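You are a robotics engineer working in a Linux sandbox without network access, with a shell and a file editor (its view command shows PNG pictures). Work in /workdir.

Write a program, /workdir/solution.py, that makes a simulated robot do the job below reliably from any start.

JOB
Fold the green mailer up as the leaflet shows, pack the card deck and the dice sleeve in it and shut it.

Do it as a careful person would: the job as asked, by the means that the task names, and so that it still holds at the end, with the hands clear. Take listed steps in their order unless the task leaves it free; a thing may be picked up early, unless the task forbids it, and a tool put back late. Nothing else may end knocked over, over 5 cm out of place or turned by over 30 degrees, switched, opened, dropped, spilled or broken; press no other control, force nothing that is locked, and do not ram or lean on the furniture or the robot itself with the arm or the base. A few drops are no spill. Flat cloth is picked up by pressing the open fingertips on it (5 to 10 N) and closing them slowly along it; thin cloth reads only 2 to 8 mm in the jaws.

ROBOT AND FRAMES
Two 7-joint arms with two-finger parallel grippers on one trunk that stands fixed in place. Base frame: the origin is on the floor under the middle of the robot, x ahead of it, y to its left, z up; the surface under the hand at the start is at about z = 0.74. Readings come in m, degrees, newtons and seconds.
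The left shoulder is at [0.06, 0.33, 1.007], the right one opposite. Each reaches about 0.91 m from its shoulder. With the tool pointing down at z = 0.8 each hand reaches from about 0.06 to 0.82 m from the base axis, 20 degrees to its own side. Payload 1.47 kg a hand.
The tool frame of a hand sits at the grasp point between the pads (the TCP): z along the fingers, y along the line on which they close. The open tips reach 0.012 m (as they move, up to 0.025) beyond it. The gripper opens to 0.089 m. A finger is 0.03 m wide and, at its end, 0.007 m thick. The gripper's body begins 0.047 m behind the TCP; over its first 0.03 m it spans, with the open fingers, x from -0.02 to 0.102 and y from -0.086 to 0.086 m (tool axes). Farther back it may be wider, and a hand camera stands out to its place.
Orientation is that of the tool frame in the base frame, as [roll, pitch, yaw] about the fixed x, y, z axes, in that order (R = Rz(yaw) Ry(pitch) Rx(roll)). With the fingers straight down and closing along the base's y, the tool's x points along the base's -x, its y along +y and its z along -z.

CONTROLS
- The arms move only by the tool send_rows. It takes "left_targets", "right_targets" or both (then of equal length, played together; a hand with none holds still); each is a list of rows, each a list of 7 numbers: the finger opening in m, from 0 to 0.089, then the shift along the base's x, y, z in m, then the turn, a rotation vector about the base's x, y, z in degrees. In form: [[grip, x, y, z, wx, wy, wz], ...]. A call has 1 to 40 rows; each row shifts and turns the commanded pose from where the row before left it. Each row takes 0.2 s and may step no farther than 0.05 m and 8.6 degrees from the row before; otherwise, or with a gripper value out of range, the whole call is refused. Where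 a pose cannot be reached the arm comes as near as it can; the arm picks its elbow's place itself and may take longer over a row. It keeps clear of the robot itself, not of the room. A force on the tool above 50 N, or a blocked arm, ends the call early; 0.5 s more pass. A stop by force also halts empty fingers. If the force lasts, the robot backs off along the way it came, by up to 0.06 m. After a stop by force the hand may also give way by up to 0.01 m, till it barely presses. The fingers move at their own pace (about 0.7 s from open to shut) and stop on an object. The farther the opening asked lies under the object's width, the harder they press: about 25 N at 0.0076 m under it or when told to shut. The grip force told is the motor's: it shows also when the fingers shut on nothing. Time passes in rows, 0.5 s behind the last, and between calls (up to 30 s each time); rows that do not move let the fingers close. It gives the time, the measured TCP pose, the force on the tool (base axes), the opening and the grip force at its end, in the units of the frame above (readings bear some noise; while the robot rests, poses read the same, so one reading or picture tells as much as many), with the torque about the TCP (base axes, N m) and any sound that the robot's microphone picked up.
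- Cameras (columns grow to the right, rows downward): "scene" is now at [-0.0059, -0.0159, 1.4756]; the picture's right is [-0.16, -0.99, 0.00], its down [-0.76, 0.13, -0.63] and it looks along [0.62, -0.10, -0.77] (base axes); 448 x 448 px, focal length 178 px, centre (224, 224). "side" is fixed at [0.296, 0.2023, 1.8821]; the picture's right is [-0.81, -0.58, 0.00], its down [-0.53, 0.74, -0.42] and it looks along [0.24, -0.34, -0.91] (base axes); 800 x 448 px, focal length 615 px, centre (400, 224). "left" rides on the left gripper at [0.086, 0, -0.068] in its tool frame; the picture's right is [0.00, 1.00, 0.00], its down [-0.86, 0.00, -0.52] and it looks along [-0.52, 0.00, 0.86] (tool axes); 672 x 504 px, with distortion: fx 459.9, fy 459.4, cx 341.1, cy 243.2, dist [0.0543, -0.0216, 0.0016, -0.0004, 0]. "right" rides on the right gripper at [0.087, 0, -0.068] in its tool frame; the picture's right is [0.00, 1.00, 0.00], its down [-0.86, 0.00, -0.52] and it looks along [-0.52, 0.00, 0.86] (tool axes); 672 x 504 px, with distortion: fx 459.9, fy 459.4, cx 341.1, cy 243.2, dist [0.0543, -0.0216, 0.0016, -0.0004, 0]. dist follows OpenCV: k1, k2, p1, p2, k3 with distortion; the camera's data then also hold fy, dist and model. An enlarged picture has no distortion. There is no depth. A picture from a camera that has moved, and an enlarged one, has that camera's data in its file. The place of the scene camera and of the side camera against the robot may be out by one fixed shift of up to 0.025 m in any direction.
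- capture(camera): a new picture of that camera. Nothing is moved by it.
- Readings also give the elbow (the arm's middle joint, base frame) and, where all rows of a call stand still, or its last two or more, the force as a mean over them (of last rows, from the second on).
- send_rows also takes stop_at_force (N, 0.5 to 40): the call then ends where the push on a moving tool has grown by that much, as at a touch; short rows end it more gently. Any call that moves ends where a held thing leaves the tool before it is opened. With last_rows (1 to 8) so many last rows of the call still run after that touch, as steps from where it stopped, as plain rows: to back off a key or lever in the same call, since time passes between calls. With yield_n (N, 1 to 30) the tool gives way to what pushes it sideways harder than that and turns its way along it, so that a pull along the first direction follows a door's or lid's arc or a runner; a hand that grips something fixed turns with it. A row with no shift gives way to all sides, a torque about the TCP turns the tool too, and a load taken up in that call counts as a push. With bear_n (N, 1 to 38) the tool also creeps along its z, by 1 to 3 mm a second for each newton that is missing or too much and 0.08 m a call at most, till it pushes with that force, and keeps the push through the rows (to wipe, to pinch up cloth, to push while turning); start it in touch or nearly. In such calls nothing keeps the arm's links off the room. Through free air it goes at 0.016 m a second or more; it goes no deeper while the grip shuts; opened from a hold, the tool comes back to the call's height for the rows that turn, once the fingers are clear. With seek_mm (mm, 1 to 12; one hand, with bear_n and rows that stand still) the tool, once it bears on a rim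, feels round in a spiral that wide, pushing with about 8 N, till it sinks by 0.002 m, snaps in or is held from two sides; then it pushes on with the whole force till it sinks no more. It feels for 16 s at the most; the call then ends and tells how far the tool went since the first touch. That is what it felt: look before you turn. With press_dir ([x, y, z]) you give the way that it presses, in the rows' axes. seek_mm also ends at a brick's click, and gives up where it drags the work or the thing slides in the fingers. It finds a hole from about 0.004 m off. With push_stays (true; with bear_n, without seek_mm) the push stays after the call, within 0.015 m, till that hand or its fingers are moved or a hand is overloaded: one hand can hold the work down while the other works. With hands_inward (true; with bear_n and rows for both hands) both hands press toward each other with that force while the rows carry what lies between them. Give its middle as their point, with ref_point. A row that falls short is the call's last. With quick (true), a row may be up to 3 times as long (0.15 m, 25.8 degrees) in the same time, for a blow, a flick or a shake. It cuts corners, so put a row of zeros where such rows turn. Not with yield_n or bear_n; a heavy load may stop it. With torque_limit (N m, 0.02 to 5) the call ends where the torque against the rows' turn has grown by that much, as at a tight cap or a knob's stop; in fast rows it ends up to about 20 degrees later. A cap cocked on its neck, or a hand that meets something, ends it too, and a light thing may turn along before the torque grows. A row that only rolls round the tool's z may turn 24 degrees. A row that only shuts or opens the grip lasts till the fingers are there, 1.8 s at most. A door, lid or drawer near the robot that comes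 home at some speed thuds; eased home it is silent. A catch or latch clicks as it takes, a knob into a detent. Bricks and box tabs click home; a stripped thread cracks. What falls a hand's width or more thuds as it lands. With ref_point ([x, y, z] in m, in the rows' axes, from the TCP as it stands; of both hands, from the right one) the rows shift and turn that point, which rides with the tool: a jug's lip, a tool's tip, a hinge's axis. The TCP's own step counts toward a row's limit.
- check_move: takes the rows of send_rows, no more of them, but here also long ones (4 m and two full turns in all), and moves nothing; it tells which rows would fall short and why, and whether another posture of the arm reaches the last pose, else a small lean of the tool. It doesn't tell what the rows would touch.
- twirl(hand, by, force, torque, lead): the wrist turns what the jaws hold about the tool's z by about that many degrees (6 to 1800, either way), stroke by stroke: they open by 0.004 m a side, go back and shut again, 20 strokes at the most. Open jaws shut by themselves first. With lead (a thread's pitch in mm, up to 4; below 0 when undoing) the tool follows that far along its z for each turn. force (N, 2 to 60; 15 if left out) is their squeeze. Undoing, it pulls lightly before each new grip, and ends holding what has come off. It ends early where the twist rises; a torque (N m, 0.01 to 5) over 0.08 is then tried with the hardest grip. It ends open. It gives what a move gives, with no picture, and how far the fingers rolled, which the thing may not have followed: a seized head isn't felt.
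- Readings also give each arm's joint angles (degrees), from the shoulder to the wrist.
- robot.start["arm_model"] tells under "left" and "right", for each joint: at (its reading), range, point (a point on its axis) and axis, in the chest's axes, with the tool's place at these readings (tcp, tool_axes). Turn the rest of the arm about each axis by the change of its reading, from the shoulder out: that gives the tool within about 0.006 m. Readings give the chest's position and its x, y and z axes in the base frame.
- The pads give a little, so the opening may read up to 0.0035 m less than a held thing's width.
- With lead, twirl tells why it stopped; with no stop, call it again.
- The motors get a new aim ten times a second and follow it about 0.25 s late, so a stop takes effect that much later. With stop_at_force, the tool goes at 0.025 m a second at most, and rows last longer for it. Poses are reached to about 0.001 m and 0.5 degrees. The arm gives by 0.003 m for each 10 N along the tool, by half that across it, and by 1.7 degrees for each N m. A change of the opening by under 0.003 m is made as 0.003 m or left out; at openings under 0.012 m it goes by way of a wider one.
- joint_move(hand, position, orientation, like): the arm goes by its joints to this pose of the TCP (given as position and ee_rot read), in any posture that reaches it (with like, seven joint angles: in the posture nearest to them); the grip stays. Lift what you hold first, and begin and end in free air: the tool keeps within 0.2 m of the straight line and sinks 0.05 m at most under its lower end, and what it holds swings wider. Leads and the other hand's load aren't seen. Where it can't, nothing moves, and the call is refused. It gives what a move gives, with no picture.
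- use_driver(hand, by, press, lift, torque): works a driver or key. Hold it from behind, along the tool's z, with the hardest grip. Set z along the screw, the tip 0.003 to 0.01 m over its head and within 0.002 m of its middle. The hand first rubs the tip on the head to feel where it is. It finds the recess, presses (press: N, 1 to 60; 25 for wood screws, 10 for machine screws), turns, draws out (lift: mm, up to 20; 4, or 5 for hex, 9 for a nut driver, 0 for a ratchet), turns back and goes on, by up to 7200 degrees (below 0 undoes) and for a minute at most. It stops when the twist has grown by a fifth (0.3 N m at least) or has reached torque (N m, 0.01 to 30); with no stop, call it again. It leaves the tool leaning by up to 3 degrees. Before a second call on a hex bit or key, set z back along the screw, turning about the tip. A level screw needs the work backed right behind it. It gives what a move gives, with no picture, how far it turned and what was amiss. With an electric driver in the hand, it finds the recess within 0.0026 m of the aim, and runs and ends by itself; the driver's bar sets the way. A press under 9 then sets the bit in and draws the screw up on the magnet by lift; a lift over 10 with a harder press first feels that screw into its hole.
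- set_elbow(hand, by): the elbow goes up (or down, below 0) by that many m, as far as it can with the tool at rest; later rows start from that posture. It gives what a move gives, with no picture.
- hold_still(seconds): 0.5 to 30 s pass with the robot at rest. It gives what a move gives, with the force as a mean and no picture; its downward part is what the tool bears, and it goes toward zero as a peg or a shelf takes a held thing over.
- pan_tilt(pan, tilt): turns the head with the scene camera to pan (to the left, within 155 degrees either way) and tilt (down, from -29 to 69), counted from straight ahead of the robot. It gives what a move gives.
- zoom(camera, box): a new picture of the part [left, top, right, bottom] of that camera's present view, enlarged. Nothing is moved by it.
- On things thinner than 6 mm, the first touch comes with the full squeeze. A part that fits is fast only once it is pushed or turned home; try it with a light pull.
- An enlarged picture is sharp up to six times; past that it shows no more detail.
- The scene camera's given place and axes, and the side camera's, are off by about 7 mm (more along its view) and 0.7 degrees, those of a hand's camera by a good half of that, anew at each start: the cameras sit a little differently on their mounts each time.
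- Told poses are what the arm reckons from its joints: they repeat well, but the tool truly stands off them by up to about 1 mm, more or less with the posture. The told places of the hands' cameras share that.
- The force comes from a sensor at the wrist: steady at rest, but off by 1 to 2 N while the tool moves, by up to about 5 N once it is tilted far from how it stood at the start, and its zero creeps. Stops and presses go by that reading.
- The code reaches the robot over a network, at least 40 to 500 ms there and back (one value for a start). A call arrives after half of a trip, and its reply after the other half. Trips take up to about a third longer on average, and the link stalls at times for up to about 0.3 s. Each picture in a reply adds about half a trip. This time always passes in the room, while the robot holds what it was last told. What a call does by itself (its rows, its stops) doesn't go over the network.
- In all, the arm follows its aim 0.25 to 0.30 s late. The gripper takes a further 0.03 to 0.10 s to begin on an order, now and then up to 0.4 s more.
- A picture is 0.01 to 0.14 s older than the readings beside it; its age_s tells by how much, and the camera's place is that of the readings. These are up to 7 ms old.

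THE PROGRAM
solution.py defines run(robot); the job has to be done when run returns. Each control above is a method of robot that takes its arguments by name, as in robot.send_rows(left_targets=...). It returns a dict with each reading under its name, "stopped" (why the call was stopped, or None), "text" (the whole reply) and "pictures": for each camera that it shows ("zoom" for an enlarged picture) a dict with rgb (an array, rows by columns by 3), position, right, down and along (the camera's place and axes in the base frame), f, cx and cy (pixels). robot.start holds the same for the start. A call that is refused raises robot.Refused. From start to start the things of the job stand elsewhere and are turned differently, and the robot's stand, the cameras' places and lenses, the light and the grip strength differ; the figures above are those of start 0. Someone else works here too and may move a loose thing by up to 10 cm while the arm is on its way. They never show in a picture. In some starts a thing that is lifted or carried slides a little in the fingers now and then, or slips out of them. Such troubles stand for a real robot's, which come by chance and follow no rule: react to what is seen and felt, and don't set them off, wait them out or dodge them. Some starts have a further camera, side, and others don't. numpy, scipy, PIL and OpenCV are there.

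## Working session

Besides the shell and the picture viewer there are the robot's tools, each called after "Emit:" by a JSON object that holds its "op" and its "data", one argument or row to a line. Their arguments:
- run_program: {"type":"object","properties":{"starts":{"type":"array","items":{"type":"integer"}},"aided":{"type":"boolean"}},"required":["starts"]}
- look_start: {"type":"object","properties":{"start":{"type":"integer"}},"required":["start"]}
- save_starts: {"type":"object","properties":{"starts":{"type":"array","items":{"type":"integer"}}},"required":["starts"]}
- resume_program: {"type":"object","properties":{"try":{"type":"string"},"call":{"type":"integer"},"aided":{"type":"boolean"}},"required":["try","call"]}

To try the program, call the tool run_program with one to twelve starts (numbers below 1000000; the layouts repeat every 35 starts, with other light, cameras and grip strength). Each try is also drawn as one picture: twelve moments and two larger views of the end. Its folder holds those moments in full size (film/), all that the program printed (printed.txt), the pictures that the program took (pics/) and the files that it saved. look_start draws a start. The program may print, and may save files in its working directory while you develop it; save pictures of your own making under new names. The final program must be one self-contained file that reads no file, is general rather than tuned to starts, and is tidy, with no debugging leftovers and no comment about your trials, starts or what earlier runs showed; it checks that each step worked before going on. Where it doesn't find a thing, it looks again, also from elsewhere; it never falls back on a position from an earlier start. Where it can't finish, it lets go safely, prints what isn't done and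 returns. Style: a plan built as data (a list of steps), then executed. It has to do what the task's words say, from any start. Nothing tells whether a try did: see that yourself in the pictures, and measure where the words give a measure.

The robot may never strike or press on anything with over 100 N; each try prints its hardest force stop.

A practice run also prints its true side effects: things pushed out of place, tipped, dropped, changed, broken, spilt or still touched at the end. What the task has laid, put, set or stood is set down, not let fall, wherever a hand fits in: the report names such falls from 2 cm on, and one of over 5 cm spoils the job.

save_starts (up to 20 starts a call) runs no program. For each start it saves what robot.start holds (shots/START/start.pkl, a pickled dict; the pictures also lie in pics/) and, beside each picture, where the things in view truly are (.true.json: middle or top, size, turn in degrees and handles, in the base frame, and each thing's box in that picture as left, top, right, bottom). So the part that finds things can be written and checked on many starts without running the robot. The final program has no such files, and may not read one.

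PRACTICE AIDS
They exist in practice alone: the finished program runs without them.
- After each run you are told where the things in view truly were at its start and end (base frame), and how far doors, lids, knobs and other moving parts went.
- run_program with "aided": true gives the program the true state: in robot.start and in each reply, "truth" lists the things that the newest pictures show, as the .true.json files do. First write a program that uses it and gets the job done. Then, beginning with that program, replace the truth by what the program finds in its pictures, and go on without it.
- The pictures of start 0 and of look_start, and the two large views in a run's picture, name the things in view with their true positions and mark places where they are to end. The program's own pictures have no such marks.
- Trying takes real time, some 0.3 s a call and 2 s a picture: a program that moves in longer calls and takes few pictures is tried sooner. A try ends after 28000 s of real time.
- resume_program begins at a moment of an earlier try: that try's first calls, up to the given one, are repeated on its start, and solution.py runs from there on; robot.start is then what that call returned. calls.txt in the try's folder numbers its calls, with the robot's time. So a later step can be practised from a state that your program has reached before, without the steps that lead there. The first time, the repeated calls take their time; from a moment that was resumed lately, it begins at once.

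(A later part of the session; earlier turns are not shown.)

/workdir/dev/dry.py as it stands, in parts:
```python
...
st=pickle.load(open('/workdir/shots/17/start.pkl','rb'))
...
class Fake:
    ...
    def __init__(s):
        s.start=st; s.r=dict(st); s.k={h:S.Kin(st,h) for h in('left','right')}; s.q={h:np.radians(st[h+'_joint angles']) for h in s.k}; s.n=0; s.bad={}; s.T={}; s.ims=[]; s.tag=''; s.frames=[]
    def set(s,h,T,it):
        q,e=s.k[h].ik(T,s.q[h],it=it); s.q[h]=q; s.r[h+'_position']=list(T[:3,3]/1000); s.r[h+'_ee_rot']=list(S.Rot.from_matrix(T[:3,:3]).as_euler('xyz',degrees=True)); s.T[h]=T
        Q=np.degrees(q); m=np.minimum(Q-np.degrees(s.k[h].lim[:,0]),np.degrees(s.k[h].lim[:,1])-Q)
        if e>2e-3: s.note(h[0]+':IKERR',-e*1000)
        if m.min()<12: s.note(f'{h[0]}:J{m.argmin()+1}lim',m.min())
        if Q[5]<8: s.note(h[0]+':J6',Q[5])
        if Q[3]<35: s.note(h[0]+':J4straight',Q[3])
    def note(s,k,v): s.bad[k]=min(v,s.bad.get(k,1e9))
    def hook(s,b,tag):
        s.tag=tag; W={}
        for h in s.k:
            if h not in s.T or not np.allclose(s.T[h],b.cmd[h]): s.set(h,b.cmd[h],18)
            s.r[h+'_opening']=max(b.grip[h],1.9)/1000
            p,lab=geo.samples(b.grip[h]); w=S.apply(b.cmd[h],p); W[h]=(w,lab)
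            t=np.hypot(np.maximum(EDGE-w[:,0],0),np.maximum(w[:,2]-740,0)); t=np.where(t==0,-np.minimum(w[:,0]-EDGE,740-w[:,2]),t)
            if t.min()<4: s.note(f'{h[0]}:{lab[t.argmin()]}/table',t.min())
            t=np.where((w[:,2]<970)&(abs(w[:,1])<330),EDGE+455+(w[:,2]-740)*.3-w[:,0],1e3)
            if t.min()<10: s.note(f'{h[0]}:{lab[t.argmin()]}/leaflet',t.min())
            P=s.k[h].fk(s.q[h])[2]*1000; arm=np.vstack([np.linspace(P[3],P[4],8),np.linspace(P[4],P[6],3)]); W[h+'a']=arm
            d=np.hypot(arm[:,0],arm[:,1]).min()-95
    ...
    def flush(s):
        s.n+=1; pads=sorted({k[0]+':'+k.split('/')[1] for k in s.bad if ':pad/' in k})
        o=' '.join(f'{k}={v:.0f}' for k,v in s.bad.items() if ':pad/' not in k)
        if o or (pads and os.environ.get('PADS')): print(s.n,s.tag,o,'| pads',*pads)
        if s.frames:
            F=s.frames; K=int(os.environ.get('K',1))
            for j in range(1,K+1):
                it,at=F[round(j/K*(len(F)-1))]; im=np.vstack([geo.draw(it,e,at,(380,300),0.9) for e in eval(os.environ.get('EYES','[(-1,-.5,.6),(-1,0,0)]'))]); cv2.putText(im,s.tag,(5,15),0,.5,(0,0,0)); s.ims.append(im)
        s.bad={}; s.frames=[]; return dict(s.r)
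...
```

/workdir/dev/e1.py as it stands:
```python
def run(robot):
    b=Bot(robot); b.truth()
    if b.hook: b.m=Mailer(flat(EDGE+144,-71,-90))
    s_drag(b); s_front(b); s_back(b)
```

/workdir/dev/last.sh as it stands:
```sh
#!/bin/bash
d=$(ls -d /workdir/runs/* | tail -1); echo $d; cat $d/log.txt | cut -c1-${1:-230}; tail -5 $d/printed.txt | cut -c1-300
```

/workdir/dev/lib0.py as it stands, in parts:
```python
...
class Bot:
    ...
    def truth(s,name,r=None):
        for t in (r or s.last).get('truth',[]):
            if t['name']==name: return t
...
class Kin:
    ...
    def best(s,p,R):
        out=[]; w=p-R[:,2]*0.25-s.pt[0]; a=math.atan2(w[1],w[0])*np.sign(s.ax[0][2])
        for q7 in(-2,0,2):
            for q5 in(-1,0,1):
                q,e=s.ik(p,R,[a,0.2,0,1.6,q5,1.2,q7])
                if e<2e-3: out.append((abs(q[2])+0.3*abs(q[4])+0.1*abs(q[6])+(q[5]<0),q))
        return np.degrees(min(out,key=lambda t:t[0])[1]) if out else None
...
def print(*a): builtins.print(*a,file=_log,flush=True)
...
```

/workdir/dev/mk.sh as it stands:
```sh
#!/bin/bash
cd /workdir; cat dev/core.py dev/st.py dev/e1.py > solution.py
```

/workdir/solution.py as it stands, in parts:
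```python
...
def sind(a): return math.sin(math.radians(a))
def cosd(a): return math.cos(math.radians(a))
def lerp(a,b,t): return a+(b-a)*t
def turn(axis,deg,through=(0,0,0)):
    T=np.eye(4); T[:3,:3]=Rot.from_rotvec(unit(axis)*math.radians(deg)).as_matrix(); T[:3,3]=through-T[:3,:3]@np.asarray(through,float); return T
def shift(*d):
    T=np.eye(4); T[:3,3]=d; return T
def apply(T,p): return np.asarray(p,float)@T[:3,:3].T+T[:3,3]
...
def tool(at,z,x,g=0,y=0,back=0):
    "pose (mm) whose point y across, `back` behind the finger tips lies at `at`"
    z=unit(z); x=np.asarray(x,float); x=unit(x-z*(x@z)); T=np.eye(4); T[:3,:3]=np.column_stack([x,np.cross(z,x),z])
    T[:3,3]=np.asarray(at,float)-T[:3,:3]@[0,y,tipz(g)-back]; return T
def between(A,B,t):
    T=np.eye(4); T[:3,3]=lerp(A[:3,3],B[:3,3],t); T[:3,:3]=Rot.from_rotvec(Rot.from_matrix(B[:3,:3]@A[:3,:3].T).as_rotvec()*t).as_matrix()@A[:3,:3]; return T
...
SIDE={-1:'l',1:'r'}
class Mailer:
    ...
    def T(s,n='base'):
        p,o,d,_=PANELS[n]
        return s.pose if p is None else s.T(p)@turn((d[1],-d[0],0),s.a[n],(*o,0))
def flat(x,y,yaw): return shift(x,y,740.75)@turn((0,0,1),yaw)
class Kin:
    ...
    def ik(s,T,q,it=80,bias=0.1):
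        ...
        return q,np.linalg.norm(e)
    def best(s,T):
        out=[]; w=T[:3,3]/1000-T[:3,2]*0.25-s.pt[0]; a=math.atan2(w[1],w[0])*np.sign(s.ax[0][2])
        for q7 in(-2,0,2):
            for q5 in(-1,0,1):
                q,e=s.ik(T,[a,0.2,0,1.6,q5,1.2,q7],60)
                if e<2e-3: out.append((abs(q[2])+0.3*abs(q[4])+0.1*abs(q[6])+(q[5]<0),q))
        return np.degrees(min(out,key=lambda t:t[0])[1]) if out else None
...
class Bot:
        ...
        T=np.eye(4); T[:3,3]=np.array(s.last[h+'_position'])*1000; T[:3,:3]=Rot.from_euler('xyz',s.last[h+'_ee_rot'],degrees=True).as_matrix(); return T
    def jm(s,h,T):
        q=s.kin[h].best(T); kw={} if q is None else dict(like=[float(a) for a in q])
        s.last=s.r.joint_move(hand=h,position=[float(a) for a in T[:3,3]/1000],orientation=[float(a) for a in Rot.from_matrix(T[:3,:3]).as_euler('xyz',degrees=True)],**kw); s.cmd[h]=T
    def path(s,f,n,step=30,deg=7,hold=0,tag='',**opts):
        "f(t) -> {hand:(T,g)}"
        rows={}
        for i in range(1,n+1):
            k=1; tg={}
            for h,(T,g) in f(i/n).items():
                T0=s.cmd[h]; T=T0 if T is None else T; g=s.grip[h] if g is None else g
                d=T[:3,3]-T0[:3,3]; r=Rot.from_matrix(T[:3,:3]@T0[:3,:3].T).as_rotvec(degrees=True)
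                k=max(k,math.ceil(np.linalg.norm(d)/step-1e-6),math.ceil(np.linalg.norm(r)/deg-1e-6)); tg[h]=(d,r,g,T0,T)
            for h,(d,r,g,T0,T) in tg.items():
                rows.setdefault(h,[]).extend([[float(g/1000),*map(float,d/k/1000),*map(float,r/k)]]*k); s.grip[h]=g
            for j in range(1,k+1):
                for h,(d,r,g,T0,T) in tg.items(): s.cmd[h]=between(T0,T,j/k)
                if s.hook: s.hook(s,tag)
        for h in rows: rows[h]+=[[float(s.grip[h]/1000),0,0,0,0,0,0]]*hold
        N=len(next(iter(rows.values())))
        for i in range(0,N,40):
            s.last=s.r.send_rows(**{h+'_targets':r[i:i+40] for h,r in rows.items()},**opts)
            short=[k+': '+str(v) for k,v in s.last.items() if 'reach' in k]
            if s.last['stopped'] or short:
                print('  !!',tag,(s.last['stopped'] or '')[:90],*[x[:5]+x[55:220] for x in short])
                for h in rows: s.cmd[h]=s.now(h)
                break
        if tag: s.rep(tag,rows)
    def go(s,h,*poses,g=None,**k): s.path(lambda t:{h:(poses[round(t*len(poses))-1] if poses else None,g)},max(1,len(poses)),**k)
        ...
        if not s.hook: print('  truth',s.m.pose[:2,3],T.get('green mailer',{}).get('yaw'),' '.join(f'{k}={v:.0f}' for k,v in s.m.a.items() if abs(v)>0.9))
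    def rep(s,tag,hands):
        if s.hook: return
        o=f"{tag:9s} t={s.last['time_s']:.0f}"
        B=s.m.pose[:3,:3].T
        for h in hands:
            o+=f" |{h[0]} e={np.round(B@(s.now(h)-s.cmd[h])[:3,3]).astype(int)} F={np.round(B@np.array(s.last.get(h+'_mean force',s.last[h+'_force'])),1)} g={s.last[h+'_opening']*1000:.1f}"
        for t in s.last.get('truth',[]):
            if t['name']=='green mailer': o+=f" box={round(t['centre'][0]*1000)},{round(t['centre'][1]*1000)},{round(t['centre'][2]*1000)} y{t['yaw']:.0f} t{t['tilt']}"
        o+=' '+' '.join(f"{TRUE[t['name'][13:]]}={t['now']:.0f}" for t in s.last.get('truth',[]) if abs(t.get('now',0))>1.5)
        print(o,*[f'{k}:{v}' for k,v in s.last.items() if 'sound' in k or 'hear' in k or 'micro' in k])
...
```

View /workdir/start0/pics/000_side.png

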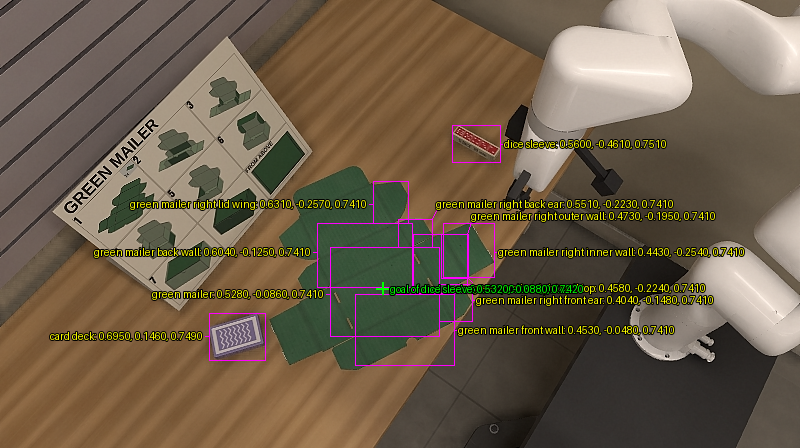

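View /workdir/runs/013_start17/film.png

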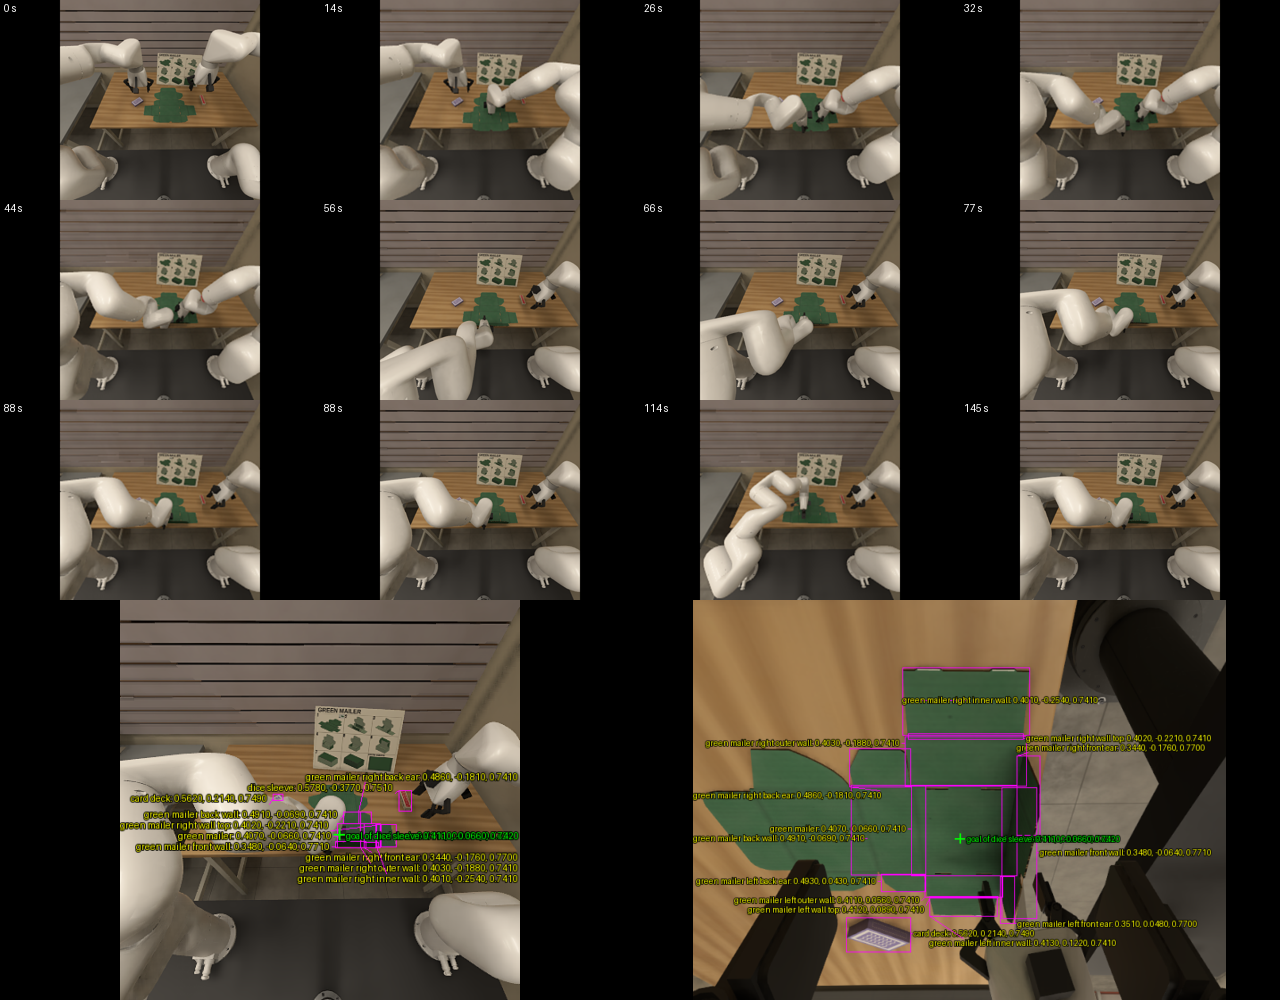

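```bash
cd /workdir; ls runs/*/pics/*zoom*.png; cat runs/013_start17/log.txt | cut -c1-220; tail -60 runs/013_start17/solution.py
```

```text
runs/002_start0/pics/001_zoom.png
runs/002_start0/pics/002_zoom.png
runs/002_start0/pics/003_zoom.png
runs/003_start14/pics/004_zoom.png
runs/003_start14/pics/007_zoom.png
runs/003_start14/pics/008_zoom.png
runs/003_start14/pics/009_zoom.png
runs/003_start14/pics/010_zoom.png
runs/003_start14/pics/011_zoom.png
runs/003_start14/pics/012_zoom.png
runs/003_start14/pics/013_zoom.png
runs/003_start14/pics/014_zoom.png
runs/003_start14/pics/015_zoom.png
runs/005_start17/pics/007_zoom.png
runs/005_start17/pics/009_zoom.png
runs/005_start17/pics/012_zoom.png
runs/005_start17/pics/013_zoom.png
runs/005_start17/pics/017_zoom.png
runs/005_start17/pics/019_zoom.png
runs/005_start17/pics/022_zoom.png
runs/005_start17/pics/023_zoom.png
runs/006_start17/pics/015_zoom.png
runs/007_start17/pics/023_zoom.png
runs/007_start17/pics/024_zoom.png
runs/008_start17/pics/026_zoom.png
runs/008_start17/pics/027_zoom.png
runs/009_start17/pics/024_zoom.png
runs/009_start17/pics/025_zoom.png
runs/010_start17/pics/027_zoom.png
runs/013_start17/pics/027_zoom.png
jm right [ 29.  11.  -0. 104.   0.  65. 119.] [30.2, 11.1, -0.8, 103.7, 0.1, 65.2, 119.4]
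drag       t=13.8 tip=[ -1.6 -34.7   0.9] F=[0.4 3.4 8.6] g=0.0 {} ([0.405, -0.068, 0.741], -90.0, 0) []
press      t=19.2 tip=[54.8  6.   4.9] F=[ 2.8 -6.5 22. ] g=89.3 {} ([0.402, -0.068, 0.741], -90.0, 0) []
jm left [ 57. -16.   0. 151.  -9.  25. 153.] [53.5, -15.7, 3.6, 151.5, -7.5, 25.3, 151.6]
pre        t=28.5 tip=[-45.7 -87.8  -3.9] F=[-0.1  0.2  6.8] g=52.4 {} ([0.402, -0.068, 0.741], -90.0, 0) []
lift5      t=30.0 tip=[-46.4 -85.6  -3.2] F=[ 0.3 -4.6  2.4] g=51.7 {'front wall': 0.7} ([0.404, -0.068, 0.741], -91.0, 0) []
lift15     t=31.8 tip=[-47.1 -83.    6.1] F=[ 1.  -3.1 -0.8] g=50.2 {'front wall': 9.7} ([0.405, -0.068, 0.741], -91.0, 0) []
lift30     t=33.8 tip=[-47.8 -77.7  19.2] F=[-1.  -3.6 -0.5] g=50.5 {'front wall': 22.1} ([0.406, -0.068, 0.741], -92.0, 0) []
lift45     t=35.8 tip=[-46.8 -69.2  31.8] F=[-0.9 -5.   0.9] g=50.5 {'front wall': 36.6} ([0.406, -0.068, 0.741], -92.0, 0) []
lift60     t=37.8 tip=[-46.4 -55.8  41.8] F=[ 0.  -3.3  0.9] g=50.2 {'front wall': 53.7} ([0.407, -0.068, 0.741], -92.0, 0) []
lift75     t=39.9 tip=[-46.6 -41.6  47.4] F=[ 1.  -2.  -0.4] g=49.8 {'front wall': 68.8} ([0.407, -0.068, 0.741], -92.0, 0) []
pinch      t=44.2 tip=[-49.9 -64.9  32.1] F=[ 0.6 -2.6  1. ] g=1.9 {'front wall': 69.9} ([0.407, -0.068, 0.741], -92.0, 0) []
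free       t=48.8 tip=[-50.1 -64.3  31.9] F=[ 1.  -1.3  3.3] g=1.9 {'front wall': 69.4} ([0.408, -0.068, 0.741], -92.0, 0) []
at90 0.155 t=51.0 tip=[-50.4 -53.5  33.9] F=[-0.1 -0.2  3.3] g=1.9 {'front wall': 89.6} ([0.407, -0.068, 0.741], -92.0, 0) []
at50 0.056 t=53.5 tip=[-50.2 -74.3  26.7] F=[ 2.2 -1.4  4.6] g=1.9 {'front wall': 49.5} ([0.408, -0.067, 0.741], -92.0, 0) []
open       t=55.4 tip=[-50.3 -74.6  26. ] F=[ 1.9 -1.7  1.7] g=59.7 {'front wall': 44.4} ([0.408, -0.067, 0.741], -92.0, 0) []
at110 -0.002 t=61.2 tip=[-49.8 -42.5  31.8] F=[-0.5  0.   1.4] g=1.9 {'front wall': 110.1} ([0.408, -0.068, 0.741], -92.0, 0) []
at60 0.086 t=64.0 tip=[-49.7 -70.1  29.7] F=[ 1.5 -1.4  3. ] g=1.9 {'front wall': 59.9} ([0.408, -0.068, 0.741], -92.0, 0) []
open       t=65.8 tip=[-50.  -69.7  28.8] F=[ 1.5 -1.3  1.3] g=59.7 {'front wall': 55.8} ([0.408, -0.068, 0.741], -92.0, 0) []
at130 -0.159 t=71.7 tip=[-50.2 -32.4  26. ] F=[-0.9  0.6  0.4] g=1.9 {'front wall': 129.8} ([0.409, -0.067, 0.741], -92.0, 0) []
at70 0.085 t=74.7 tip=[-50.6 -65.3  31.5] F=[ 0.9 -1.   2.5] g=1.9 {'front wall': 69.9} ([0.407, -0.066, 0.741], -92.0, 0) []
open       t=76.5 tip=[-50.7 -64.5  31.4] F=[ 0.9 -0.9  0.9] g=59.7 {'front wall': 66.9} ([0.407, -0.066, 0.741], -92.0, 0) []
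at145 0.139 t=82.8 tip=[-50.2 -26.4  20.3] F=[-1.   0.5  2.2] g=1.9 {'front wall': 144.2, 'left front ear': -5.6, 'right front ear': -5.5} ([0.407, -0.066, 0.741], -92.0, 0) []
at80 0.113 t=85.9 tip=[-50.3 -58.9  33.5] F=[ 0.2 -0.5  2.2] g=1.9 {'front wall': 80.0, 'left front ear': -1.2, 'right front ear': -1.2} ([0.407, -0.066, 0.741], -92.0, 0) []
open       t=87.8 tip=[-50.5 -59.4  32.7] F=[ 0.5 -0.4  0.5] g=59.7 {'front wall': 75.9, 'left front ear': -1.2, 'right front ear': -1.2} ([0.407, -0.066, 0.741], -92.0, 0) []
at145 0.103 t=93.6 tip=[-50.4 -25.8  20.1] F=[-1.4  0.8  1.8] g=1.9 {'front wall': 144.1, 'left front ear': -5.8, 'right front ear': -5.7} ([0.408, -0.066, 0.741], -92.0, 0) []
at80 0.054 t=117.5 tip=[-49.9 -59.4  33.1] F=[ 0.3 -0.2  1.4] g=1.9 {'front wall': 79.9, 'left front ear': -1.2, 'right front ear': -1.2} ([0.407, -0.066, 0.741], -92.0, 0) []
open       t=119.3 tip=[-50.3 -58.9  33.2] F=[ 0.4 -0.4  0.6] g=59.7 {'front wall': 79.9, 'left front ear': -1.2, 'right front ear': -1.2} ([0.407, -0.066, 0.741], -92.0, 0) []
wait       t=145.1 tip=[-50.3 -58.9  33.2] F=[ 0.4 -0.3  0.7] g=59.7 {'front wall': 79.9, 'left front ear': -1.2, 'right front ear': -1.2} ([0.407, -0.066, 0.741], -92.0, 0) []
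    def box(s,cam=None):
        if cam: s.last=dict(s.last,truth=s.r.capture(camera=cam)['truth'])
        m=s.truth('green mailer'); c=np.array(m['centre']); a=math.radians(m['yaw']); c[2]=0.74
        s.o=c; s.u=np.array([math.cos(a),math.sin(a),0]); s.v=np.cross(Z,s.u); s.B=np.column_stack([s.u,s.v,Z]); return m
    def P(s,u,v,z): return s.o+s.B@np.array([u,v,z])/1000
    def D(s,*d): return s.B@np.array(d,float)
    def tip(s,h): return s.B.T@(s.pos(h)+s.rot(h)[:,2]*tipz(s.last[h+'_opening'])-s.o)*1000
    def T(s,tip,z,x,g=0.0):
        R=frame(s.D(*z),s.D(*x)); return (s.P(*tip)-R[:,2]*tipz(g),R,g)
    def rep(s,tag,h,names=()):
        A=s.angles(); m=s.truth('green mailer')
        print(f"{tag:10s} t={s.last['time_s']} tip={np.round(s.tip(h),1)} F={np.round(s.B.T@np.array(s.last.get(h+'_mean force',s.force(h))),1)} g={s.last[h+'_opening']*1000:.1f}",{k:v for k,v in A.items() if k in names or abs(v)>0.5},m and (m['centre'],m['yaw'],m['tilt']),[k for k in s.last if 'reach' in k or 'sound' in k or 'heard' in k])
START17={'arm_model': {'left': {'at': [40.35, -9.85, -12.53, 118.29, -2.21, 71.33, -151.29], 'range': [[-175.0, 175.0], [-116.0, 118.0], [-175.0, 175.0], [-3.0, 181.0], [-175.0, 175.0], [-95.0, 178.0], [-175.0, 175.0]], 'point': [[0.06, 0.33, 0.0], [0.06, 0.33, 0.0], [0.0218, 0.3624, 0.2887], [0.0677, 0.3384, 0.2974], [0.3754, 0.1733, 0.2612], [0.3754, 0.1733, 0.2612], [0.4421, 0.1367, 0.1642]], 'axis': [[0.0, 0.0, -1.0], [0.6475, 0.7621, 0.0], [0.1303, -0.1107, -0.9853], [0.4692, 0.8823, -0.0371], [-0.8309, 0.4553, 0.32], [0.4804, 0.8771, -0.0006], [0.0001, 0.0006, 1.0]], 'slides': [False, False, False, False, False, False, False], 'tcp': [0.4421, 0.1366, 0.0144], 'tool_axes': [[-1.0, 0.0, 0.0001], [0.0, 1.0, -0.0006], [-0.0001, -0.0006, -1.0]]}, 'right':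 {'at': [78.91, -33.77, -45.38, 121.01, -23.53, 84.6, -138.83], 'range': [[-175.0, 175.0], [-116.0, 118.0], [-175.0, 175.0], [-3.0, 181.0], [-175.0, 175.0], [-95.0, 178.0], [-175.0, 175.0]], 'point': [[0.06, -0.33, 0.0], [0.06, -0.33, 0.0], [0.0287, -0.4898, 0.2436], [0.0713, -0.4669, 0.2641], [0.3534, -0.2615, 0.3028], [0.3534, -0.2615, 0.3028], [0.4108, -0.2116, 0.2058]], 'axis': [[0.0, 0.0, 1.0], [-0.9813, 0.1923, 0.0], [-0.1069, -0.5454, 0.8313], [-0.5755, 0.7157, 0.3956], [0.75, 0.6548, -0.0937], [-0.6578, 0.7532, -0.0021], [0.0016, -0.0014, -1.0]], 'slides': [False, False, False, False, False, False, False], 'tcp': [0.411, -0.2118, 0.056], 'tool_axes': [[-1.0, 0.0007, -0.0016], [0.0007, 1.0, -0.0014], [0.0016, -0.0014, -1.0]]}}, 'chest position': [-0.0001, 0.0001, 1.0071], 'chest axes': [[1.0, 0.0, 0.0], [0.0, 1.0, 0.0], [0.0, 0.0, 1.0]]}
import builtins
_log=open('log.txt','w')
def print(*a): builtins.print(*a,file=_log,flush=True)
def _w(s,h,way,**k): return s.go(**{h:way},**k)
Bot2.w=_w
L,R='left','right'; dn=(0,0,-1)
def _F(s,pt,z,x,g,off):
    "pose with tool-frame point off (mm; y from inner pad face of finger sign, z from tip) at box point pt"
    R=frame(s.D(*z),s.D(*x)); return (s.P(*pt)-R@(np.array(off)/1000+[0,0,tipz(g)]),R,g)
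Bot2.F=_F
def run(robot):
    b=Bot2(robot); b.box()
    b.jmb(R,*b.T((0,45,200),dn,(1,0,0))[:2])
    b.w(R,[b.T((0,45,10),dn,(1,0,0))],hold=3)
    b.w(R,[b.T((0,45,-6),dn,(1,0,0))],step=0.003)
    b.w(R,[b.T((0,-40,-6),dn,(1,0,0))],step=0.008); b.rep('drag',R)
    b.mv(R,b.cmd[R][0]+Z*0.03,g=0.089)
    b.box('side')
    tr=(-0.3,0,-1); g=0.089
    b.w(R,[b.T((55,5,30),tr,(1,0,0),g),b.T((55,5,-4),tr,(1,0,0),g)],step=0.01,hold=2); b.rep('press',R)
    x=(-1,0,0); g=0.05   # tool y = z cross x = +v ; outer pad at y=-25
    t=(0.25,0.25,-1)
    P=lambda v,h,t=t,g=g,d=15: b.F((-50,v,h),t,x,g,(0,-g*500,-d))
    b.jmb(L,*P(-130,150)[:2])
    b.w(L,[P(-125,30),P(-125,0),P(-117,0)]); b.rep('pre',L)
    for a in(5,15,30,45,60,75):
        r=58; b.w(L,[P(-53.5-r*math.cos(math.radians(a)),r*math.sin(math.radians(a)))],step=0.005,hold=2); b.rep(f'lift{a}',L)
    b.box('side')
    def W(a,g,r=33,off=0):
        a=math.radians(a); e=np.array([0,-math.cos(a),math.sin(a)]); n=np.array([0,math.sin(a),math.cos(a)])
        return b.T(np.array([-50,-53.5,1])+e*r+n*off,-e,x,g)
    b.w(L,[W(70,0.03,40,10),W(70,0.03,33,0),W(70,0.0)],hold=5,step=0.005); b.rep('pinch',L)
    b.mv(R,b.cmd[R][0]+Z*0.03); b.w(R,[b.T((250,0,200),tr,(1,0,0),0.089)]); b.rep('free',L)
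    robot.zoom(camera='side',box=[300,120,560,380])
    cur=70
    def sweep(to):
        nonlocal cur
        b.w(L,[W(a,0) for a in np.linspace(cur,to,int(abs(to-cur)/7)+2)[1:]],hold=2); cur=to
        F=np.array(b.last['left_mean force']); T=np.array(b.last['left_wrist_torque'])+np.cross(b.pos(L)-b.P(-50,-53.5,1),F)
        b.rep(f'at{to} {T@b.u:.3f}',L)
    for top,low in((90,50),(110,60),(130,70),(145,80)):
        sweep(top); sweep(low)
        b.w(L,[W(low,0.06)],hold=4); b.rep('open',L)
        a=b.angles().get('front wall',low); cur=a; b.box('scene')
        b.w(L,[W(a,0.06),W(a,0.0)],hold=5)
    sweep(145); b.last=robot.hold_still(seconds=20); sweep(80); b.w(L,[W(80,0.06)],hold=4); b.rep('open',L)
    b.last=robot.hold_still(seconds=25); b.rep('wait',L)
```

```bash
cd /workdir; python3 -c "
from PIL import Image
import glob
fs=sorted(glob.glob('runs/003_start14/pics/*zoom.png'))[1:9]
ims=[Image.open(f).convert('RGB') for f in fs]
print([i.size for i in ims])
W=Image.new('RGB',(4*400,2*400))
for k,i in enumerate(ims):
    i.thumbnail((400,400)); W.paste(i,(400*(k%4),400*(k//4)))
W.save('/tmp/leaf.png')"
```

```text
[(672, 506), (672, 506), (672, 506), (672, 506), (672, 506), (672, 506), (672, 506), (672, 506)]
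```

View /tmp/leaf.png

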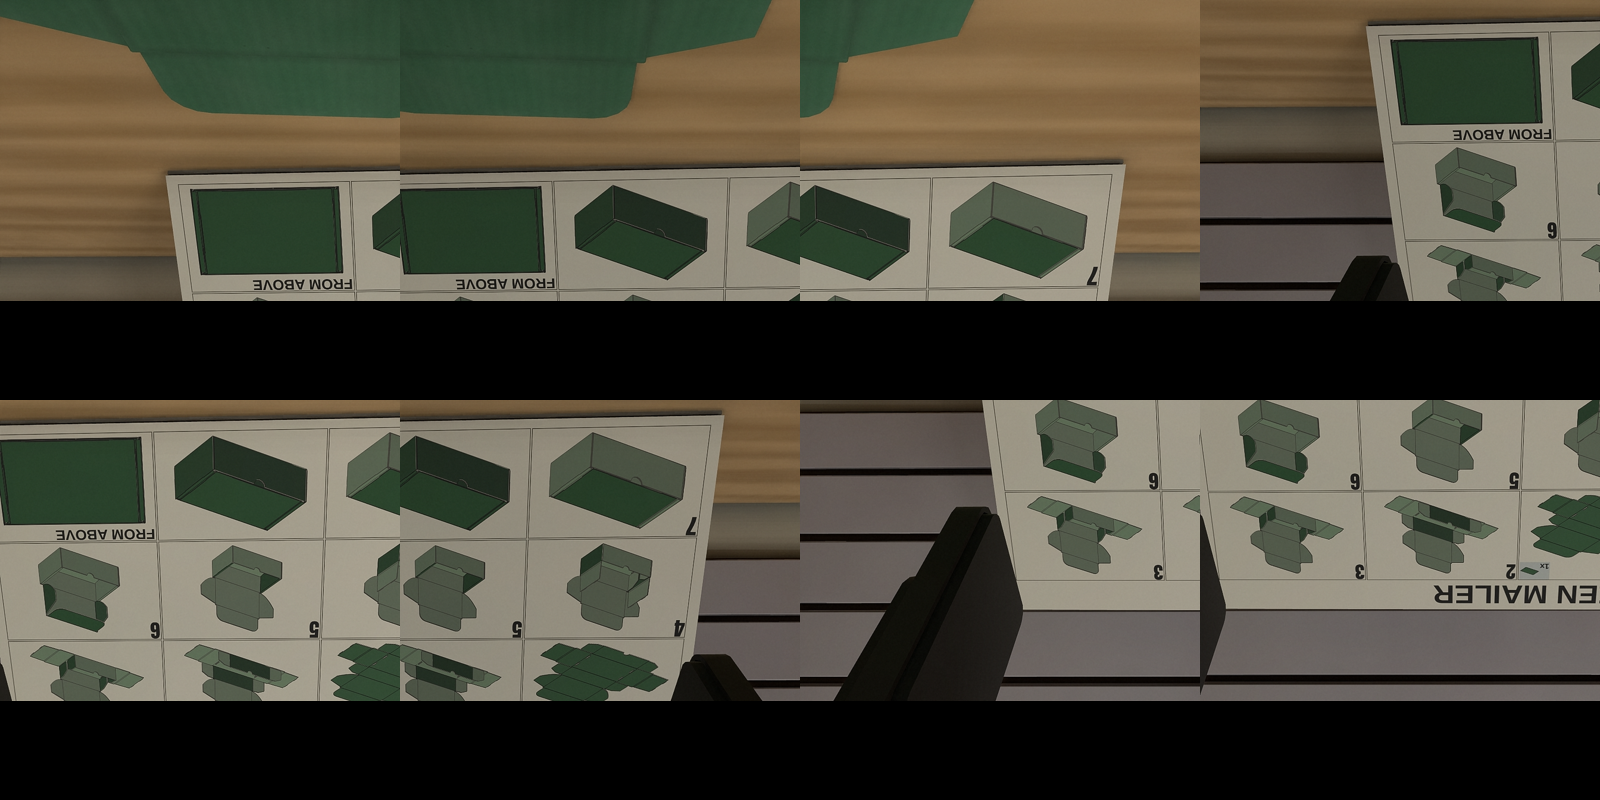

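```bash
cd /workdir; cat > dev/st.py <<'EOF'
EDGE=330
def rest(a): return 0.56*a-6
def glide(b,holds,goal,n=None,**k):
    "hands ride on their panels while the model goes to goal (angles, or 'pose': f(t))"
    m=b.m; rel={h:np.linalg.inv(m.T(p))@b.cmd[h] for h,p in holds.items()}; a0=dict(m.a); P0=m.pose
    def f(t):
        for key,v in goal.items():
            if key=='pose': m.pose=v(t) if callable(v) else between(P0,v,t)
            else: m.a[key]=lerp(a0[key],v,t)
        return {h:(m.T(p)@rel[h],None) for h,p in holds.items()}
    n=n or max([4]+[math.ceil(abs(v-a0[key])/6) for key,v in goal.items() if key!='pose'])
    b.path(f,n,**k)
def back_off(b,h,d,g=None,**k): b.go(h,b.cmd[h]@shift(0,0,-d),g=g,**k)
def mt(s,at,z,x,g=0,y=0,back=0):
    "tool pose given for the right side, mirrored for s=-1"
    M=np.array([s,1,1]); return tool(M*at,M*z,M*x,g,s*y,back)
def work_pose(): return flat(min(max(480,EDGE+100),EDGE+160),0,-90)
def s_drag(b):
    m=b.m; P=m.pose
    b.jm(R,P@tool((0,45,200),dn,(1,0,0)))
    b.go(R,P@tool((0,45,10),dn,(1,0,0)),g=0,hold=3)
    b.go(R,P@tool((0,45,-6),dn,(1,0,0)),step=3)
    b.go(R,P@tool((0,-50,-6),dn,(1,0,0)),step=8,tag='drag')
    back_off(b,R,30,g=89); b.truth()
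    if b.hook: m.pose=flat(EDGE+62,0,-90)
def wall_grip(m,s,g=0,r=30,off=0): return m.T('front')@mt(s,(48,-53.5-r,off),(-0.25,1,0),(1,0,0),g)
def s_front(b):
    m=b.m; P=m.pose
    H=lambda z: P@tool((62,30,z),(-0.25,0,-1),(1,0,0),89)
    b.go(R,H(30),g=89); b.go(R,H(-2),step=10,tag='hold')
    g=60
    Q=lambda v,h: P@mt(-1,(50,v,h),(-0.25,0.25,-1),(1,0,0),g,y=g/2,back=15)
    b.jm(L,Q(-135,150))
    b.go(L,Q(-128,30),Q(-128,0),Q(-117,0),g=g,tag='pre')
    def f(k):
        a=78*k; m.a['front']=max(0,a-6); return {L:(Q(-53.5-58*cosd(a),58*sind(a)),g)}
    b.path(f,12,step=5,tag='lift'); b.truth()
    b.go(L,wall_grip(m,-1,40,40,15),g=40); b.go(L,wall_grip(m,-1),g=0,step=4,hold=4,tag='pinch')
    back_off(b,R,60); b.go(R,P@tool((260,60,220),(-0.4,0,-1),(0,1,0)),tag='away')
    glide(b,{L:'front'},{'front':146},tag='over',hold=10); glide(b,{L:'front'},{'front':80},tag='back')
    glide(b,{L:'front'},{'pose':work_pose()},n=8,tag='carry')
def rolled(m,P,s,a):
    m.a['outer'+SIDE[-s]]=a*1.37; return P@turn((0,1,0),-a*s,(-136*s,0,0))
def s_back(b):
    m=b.m; P=m.pose
    glide(b,{L:'front'},{'pose':lambda t:rolled(m,P,1,10*t)},n=4,tag='roll')
    be=25; d=np.array([-cosd(be),-sind(be),0])
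    E=lambda k,g: m.T('bearr')@tool(np.array([102,78,0])-d*k,d,(0,1,0),g)
    m.a['bearr']=30; e0,e1,e2=E(130,70),E(50,70),E(0,0); m.a['bearr']=0
    b.jm(R,e0); b.go(R,e1,g=70,tag='near'); b.go(R,e2,step=10,tag='on'); b.shot()
    m.a['bearr']=30; b.go(R,g=0,hold=4,tag='pinch2')
    glide(b,{L:'front',R:'bearr'},{'back':20,'bearr':35,'pose':lambda t:rolled(m,P,1,10*(1-t))},tag='down')
    b.go(L,g=30,hold=3); back_off(b,L,70); b.go(L,P@mt(-1,(240,-60,130),(-0.25,0,-1),(1,0,0)),tag='lfree')
    glide(b,{R:'bearr'},{'back':80,'bearr':0},tag='bk80')
    glide(b,{R:'bearr'},{'back':110,'bearr':-15},tag='bk110')
    glide(b,{R:'bearr'},{'back':146,'bearr':-35},tag='bover',hold=10); b.shot(); glide(b,{R:'bearr'},{'back':78,'bearr':0},tag='bback')
    b.go(R,g=30,hold=3); back_off(b,R,70,tag='rfree'); b.truth()
EOF
python3 - <<'EOF'
import re
p='/workdir/dev/core.py'; s=open(p).read()
s=s.replace("    def rep(s,tag,hands):","""    def shot(s,cam='side',size=230,at=(0,0,40)):
        if s.hook: return
        c=s.r.start['pictures'].get(cam) or s.r.capture(camera=cam)['pictures'][cam]; d=apply(s.m.pose,at)/1000-np.array(c['position']); z=d@c['along']
        x=c['cx']+c['f']*(d@c['right'])/z; y=c['cy']+c['f']*(d@c['down'])/z; r=size/1000*c['f']/z; H,W=c['rgb'].shape[:2]
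        s.r.zoom(camera=cam,box=[int(max(0,x-r)),int(max(0,y-r)),int(min(W,x+r)),int(min(H,y+r))])
    def rep(s,tag,hands):""")
s=s.replace("c=s.r.start['pictures'].get(cam) or","c=s.r.start.get('pictures',{}).get(cam) or")
open(p,'w').write(s)
p='/workdir/dev/dry.py'; s=open(p).read()
s=s.replace("        if o or (pads and os.environ.get('PADS')): print(s.n,s.tag,o,'| pads',*pads)","        if os.environ.get('J'): o+=' '+' '.join(h[0]+str(np.round(np.degrees(q)).astype(int).tolist()).replace(' ','') for h,q in s.q.items())\n        if o or (pads and os.environ.get('PADS')): print(s.n,s.tag,o,'| pads',*pads)")
open(p,'w').write(s)
EOF
cat > dev/sheet.py <<'EOF'
"contact sheet of the last run's own pictures: sheet.py [glob] [cols] [cell]"
import sys,glob,cv2,numpy as np
d=sorted(glob.glob('/workdir/runs/*'))[-1]; pat=sys.argv[1] if len(sys.argv)>1 else '*zoom'; C=int(sys.argv[2]) if len(sys.argv)>2 else 3; S=int(sys.argv[3]) if len(sys.argv)>3 else 420
fs=sorted(f for p in pat.split(',') for f in glob.glob(f'{d}/pics/{p}.png')); ims=[]
for f in fs:
    i=cv2.imread(f); k=S/max(i.shape[:2]); i=cv2.resize(i,None,fx=k,fy=k,interpolation=cv2.INTER_AREA); i=(255*(i/255)**.7).astype(np.uint8); cv2.putText(i,f.split('/')[-1][:-4],(4,14),0,.5,(0,255,255)); ims.append(i)
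H=max(i.shape[0] for i in ims); ims=[np.pad(i,((0,H-i.shape[0]),(0,S-i.shape[1]),(0,0))) for i in ims]; C=min(C,len(ims)); ims+=[ims[0]*0]*(-len(ims)%C)
cv2.imwrite('/tmp/s.png',np.vstack([np.hstack(ims[i:i+C]) for i in range(0,len(ims),C)])); print(len(fs))
EOF
dev/mk.sh; for e in 260 330 420; do echo E$e; python3 dev/dry.py $e; done
```

```text
E260
3  r:pad-/table=-5 | pads r:back r:base
4 drag r:pad-/table=-5 r:bak/back=3 | pads r:base r:front
7 hold r:pad-/table=-5 | pads r:back r:base
9 pre l:J4lim=8 r:pad-/table=-5 l:J7lim=3 l:J6=-14 l:pad+/table=-2 | pads l:base l:front r:back r:base
10 lift l:J7lim=3 l:J6=-13 l:pad+/table=1 r:pad-/table=-5 | pads l:base l:front r:back r:base
11  l:J7lim=3 l:J6=-2 r:pad-/table=-5 | pads r:back r:base
12 pinch l:J7lim=3 l:J6=-7 l:bak/front=0 r:pad-/table=-5 | pads l:front r:back r:base
15 over l:J4lim=11 l:J6=-0 l:out+/table=4 l:ouu/base=3 l:out/base=2 l:ouu/back=3 l:out/back=3 | pads l:front
16 back l:J6=2 | pads l:front
17 carry l:J6=2 | pads l:front
18 roll l:J6=6 | pads l:front
23 down l:J6=6 | pads l:front r:bearr
28 bk110 r:J7lim=3 r:IKERR=-19 | pads r:bearr
29 bover r:IKERR=-66 r:J7lim=3 | pads r:bearr
30 bback r:J7lim=6 | pads r:bearr
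E330
3  r:pad-/table=-5 | pads r:back r:base
4 drag r:pad-/table=-5 r:bak/back=3 | pads r:base r:front
7 hold r:pad-/table=-5 | pads r:back r:base
9 pre r:pad-/table=-5 l:J6=-2 l:IKERR=-259 l:J7lim=3 l:pad+/table=-2 | pads l:base l:front r:back r:base
10 lift l:IKERR=-155 l:J7lim=3 l:pad+/table=1 r:pad-/table=-5 l:J2lim=3 | pads l:base l:front r:back r:base
11  l:IKERR=-63 l:J2lim=3 r:pad-/table=-5 | pads r:back r:base
12 pinch l:IKERR=-68 l:J2lim=3 l:bak/front=0 r:pad-/table=-5 | pads l:front r:back r:base
15 over l:IKERR=-62 l:J2lim=3 l:J7lim=3 l:out+/table=4 l:out/base=2 l:ouu/base=3 l:out/back=3 l:ouu/back=3 | pads l:front
16 back l:J6=4 | pads l:front
17 carry l:J6=5 | pads l:front
18 roll l:J6=2 | pads l:front
23 down l:J6=3 | pads l:front r:bearr
28 bk110 r:J7lim=5 | pads r:bearr
29 bover r:IKERR=-46 r:J7lim=3 | pads r:bearr
30 bback r:J7lim=5 | pads r:bearr
E420
3  r:pad-/table=-5 | pads r:back r:base
4 drag r:pad-/table=-5 r:bak/back=3 | pads r:base r:front
7 hold r:pad-/table=-5 | pads r:back r:base
9 pre r:pad-/table=-5 l:J6=-7 l:pad+/table=-2 | pads l:base l:front r:back r:base
10 lift l:J6=-5 l:pad+/table=1 r:pad-/table=-5 | pads l:base l:front r:back r:base
11  l:J6=-0 r:pad-/table=-5 | pads r:back r:base
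12 pinch l:J6=-3 l:bak/front=0 r:pad-/table=-5 | pads l:front r:back r:base
15 over l:J6=6 l:out+/table=4 l:out/base=2 l:ouu/base=3 l:out/back=3 l:ouu/back=3 | pads l:front
28 bk110 r:J7lim=9 | pads r:bearr
29 bover r:J7lim=3 r:IKERR=-38 | pads r:bearr
30 bback r:J7lim=4 | pads r:bearr
```

```bash
cd /workdir; J=1 python3 dev/dry.py 330 | sed 's/|.*//; s/[lr]:[a-z+-]*\/[a-z]*=-*[0-9]*//g' | sed -n '8,32p'
```

```text
8 jm  l[52,-29,0,162,-5,28,144] r[28,18,7,138,32,18,95] 
9 pre  l:J6=-2 l:IKERR=-259 l:J7lim=3  l[-33,27,68,152,-99,19,172] r[28,18,7,138,32,18,95] 
10 lift l:IKERR=-155 l:J7lim=3   l:J2lim=3 l[-50,115,97,152,-114,105,172] r[28,18,7,138,32,18,95] 
11  l:IKERR=-63 l:J2lim=3  l[-53,115,93,158,-120,106,172] r[28,18,7,138,32,18,95] 
12 pinch l:IKERR=-68 l:J2lim=3   l[-55,115,89,160,-123,106,172] r[28,18,7,138,32,18,95] 
13   l[-55,115,89,160,-123,106,172] r[30,7,2,140,26,27,99] 
14 away  l[-55,115,89,160,-123,106,172] r[10,-15,-12,132,21,65,-10] 
15 over l:IKERR=-62 l:J2lim=3 l:J7lim=3      l[-30,79,70,98,-25,86,148] r[10,-15,-12,132,21,65,-10] 
16 back l:J6=4 l[-51,6,90,160,-21,4,147] r[10,-15,-12,132,21,65,-10] 
17 carry l:J6=5 l[-10,13,43,146,-13,9,133] r[10,-15,-12,132,21,65,-10] 
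18 roll l:J6=2 l[-38,17,70,151,7,2,110] r[10,-15,-12,132,21,65,-10] 
19 jm  l[-38,17,70,151,7,2,110] r[-4,52,0,65,42,99,-23] 
20 near  l[-38,17,70,151,7,2,110] r[1,48,1,80,44,87,-27] 
21 on  l[-38,17,70,151,7,2,110] r[4,47,1,86,47,82,-29] 
22 pinch2  l[-38,17,70,151,7,2,110] r[4,47,1,86,47,82,-29] 
23 down l:J6=3 l[3,11,33,147,2,8,122] r[4,40,3,103,55,64,-55] 
24   l[3,11,33,147,2,8,122] r[4,40,3,103,55,64,-55] 
25   l[8,-6,29,148,22,22,106] r[4,40,3,103,55,64,-55] 
26 lfree  l[6,-14,0,146,19,48,84] r[4,40,3,103,55,64,-55] 
27 bk80  l[6,-14,0,146,19,48,84] r[-4,39,5,113,72,68,-138] 
28 bk110 r:J7lim=5 l[6,-14,0,146,19,48,84] r[-1,36,4,115,72,65,-170] 
29 bover r:IKERR=-46 r:J7lim=3 l[6,-14,0,146,19,48,84] r[-50,50,62,132,21,16,-172] 
30 bback r:J7lim=5 l[6,-14,0,146,19,48,84] r[-16,42,19,112,64,61,-133] 
31   l[6,-14,0,146,19,48,84] r[-16,42,19,112,64,61,-133] 
32 rfree  l[6,-14,0,146,19,48,84] r[-16,37,10,111,62,72,-132] 
```

```bash
cd /workdir; python3 - <<'EOF'
p='/workdir/dev/core.py'; s=open(p).read()
s=s.replace("""    def best(s,T):""","""    def best(s,T,flip=False):""")
s=s.replace("""            for q5 in(-1,0,1):
                q,e=s.ik(T,[a,0.2,0,1.6,q5,1.2,q7],60)
                if e<2e-3: out.append((abs(q[2])+0.3*abs(q[4])+0.1*abs(q[6])+(q[5]<0),q))""","""            for q5 in((-2,2) if flip else (-1,0,1)):
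                q,e=s.ik(T,[a,0.2,0,1.6,q5,-1.2 if flip else 1.2,q7],60)
                if e<2e-3: out.append((abs(q[2])+0.3*abs(q[4])+0.1*abs(q[6])+3*((q[5]<0)!=flip),q))""")
s=s.replace("def jm(s,h,T):\n        q=s.kin[h].best(T);","def jm(s,h,T,flip=False):\n        q=s.kin[h].best(T,flip);")
s=s.replace("""g={s.last[h+'_opening']*1000:.1f}\"""","""g={s.last[h+'_opening']*1000:.1f}\"
            if JOINTS: o+=' '+str([round(a) for a in s.last[h+'_joint angles']]).replace(' ','')""")
s=s.replace("dn=(0,0,-1)","dn=(0,0,-1); JOINTS=True")
s=s.replace("            short=[k+","            _q.append({h:(s.last[h+'_joint angles'],r[i:i+40]) for h,r in rows.items()}); pickle.dump(_q,open('q.pkl','wb'))\n            short=[k+")
s=s.replace("**kw); s.cmd[h]=T","**kw); s.cmd[h]=T; _q.append({h:(s.last[h+'_joint angles'],None)})")
s=s.replace("import builtins","import builtins,pickle; _q=[]")
open(p,'w').write(s)
p='/workdir/dev/st.py'; s=open(p).read()
s=s.replace("b.jm(R,e0)","b.jm(R,e0,True)")
open(p,'w').write(s)
p='/workdir/dev/dry.py'; s=open(p).read()
s=s.replace("s.k[h].ik(T,s.q[h],it=it)","s.k[h].ik(T,s.q[h],it=it,bias=0)").replace("b.cmd[h],18)","b.cmd[h],4)").replace("        if Q[5]<8: s.note(h[0]+':J6',Q[5])\n","")
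open(p,'w').write(s)
EOF
dev/mk.sh; J=1 python3 dev/dry.py 330 | sed 's/|.*//; s/[lr]:[a-z+-]*\/[a-z]*=-*[0-9]*//g' | sed -n '8,32p'
```

```text
8 jm  l[51,-29,0,163,-4,28,144] r[23,18,12,139,28,17,98] 
9 pre  l:IKERR=-242 l:J7lim=3  l[17,11,18,151,-96,-1,172] r[23,18,12,139,28,17,98] 
10 lift l:IKERR=-227 l:J7lim=3   l[40,-1,4,158,5,4,128] r[23,18,12,139,28,17,98] 
11  l:IKERR=-2  l[12,-3,27,162,-32,-2,159] r[23,18,12,139,28,17,98] 
12 pinch l:J7lim=3   l:IKERR=-123 l[-1,2,35,157,-74,-1,172] r[23,18,12,139,28,17,98] 
13   l[-1,2,35,157,-74,-1,172] r[23,7,9,140,24,27,101] 
14 away  l[-1,2,35,157,-74,-1,172] r[12,-15,-14,132,20,65,-10] 
15 over l:IKERR=-7      l[-16,57,47,99,0,80,128] r[12,-15,-14,132,20,65,-10] 
16 back  l[-57,3,102,160,5,4,128] r[12,-15,-14,132,20,65,-10] 
17 carry  l[-13,14,45,146,-16,9,135] r[12,-15,-14,132,20,65,-10] 
18 roll  l[-41,19,69,151,-7,2,121] r[12,-15,-14,132,20,65,-10] 
19 jm  l[-41,19,69,151,-7,2,121] r[4,53,-14,64,51,104,-27] 
20 near  l[-41,19,69,151,-7,2,121] r[11,49,-14,79,53,93,-31] 
21 on  l[-41,19,69,151,-7,2,121] r[14,48,-13,85,55,87,-32] 
22 pinch2  l[-41,19,69,151,-7,2,121] r[14,48,-13,85,55,87,-32] 
23 down  l[-10,13,43,146,-13,9,133] r[15,41,-11,102,63,70,-58] 
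24   l[-10,13,43,146,-13,9,133] r[15,41,-11,102,63,70,-58] 
25   l[-32,-14,70,146,42,28,92] r[15,41,-11,102,63,70,-58] 
26 lfree  l[-38,-19,43,145,34,54,72] r[15,41,-11,102,63,70,-58] 
27 bk80  l[-38,-19,43,145,34,54,72] r[4,39,-3,112,76,72,-139] 
28 bk110 r:J7lim=4 l[-38,-19,43,145,34,54,72] r[5,36,-2,115,74,68,-171] 
29 bover r:IKERR=-168 r:J7lim=3 l[-38,-19,43,145,34,54,72] r[-11,27,23,127,71,39,-172] 
30 bback r:IKERR=-126 r:J7lim=3 l[-38,-19,43,145,34,54,72] r[-29,46,33,113,55,54,-129] 
31   l[-38,-19,43,145,34,54,72] r[-29,46,33,113,55,54,-129] 
32 rfree  l[-38,-19,43,145,34,54,72] r[-34,41,31,112,51,62,-127] 
```

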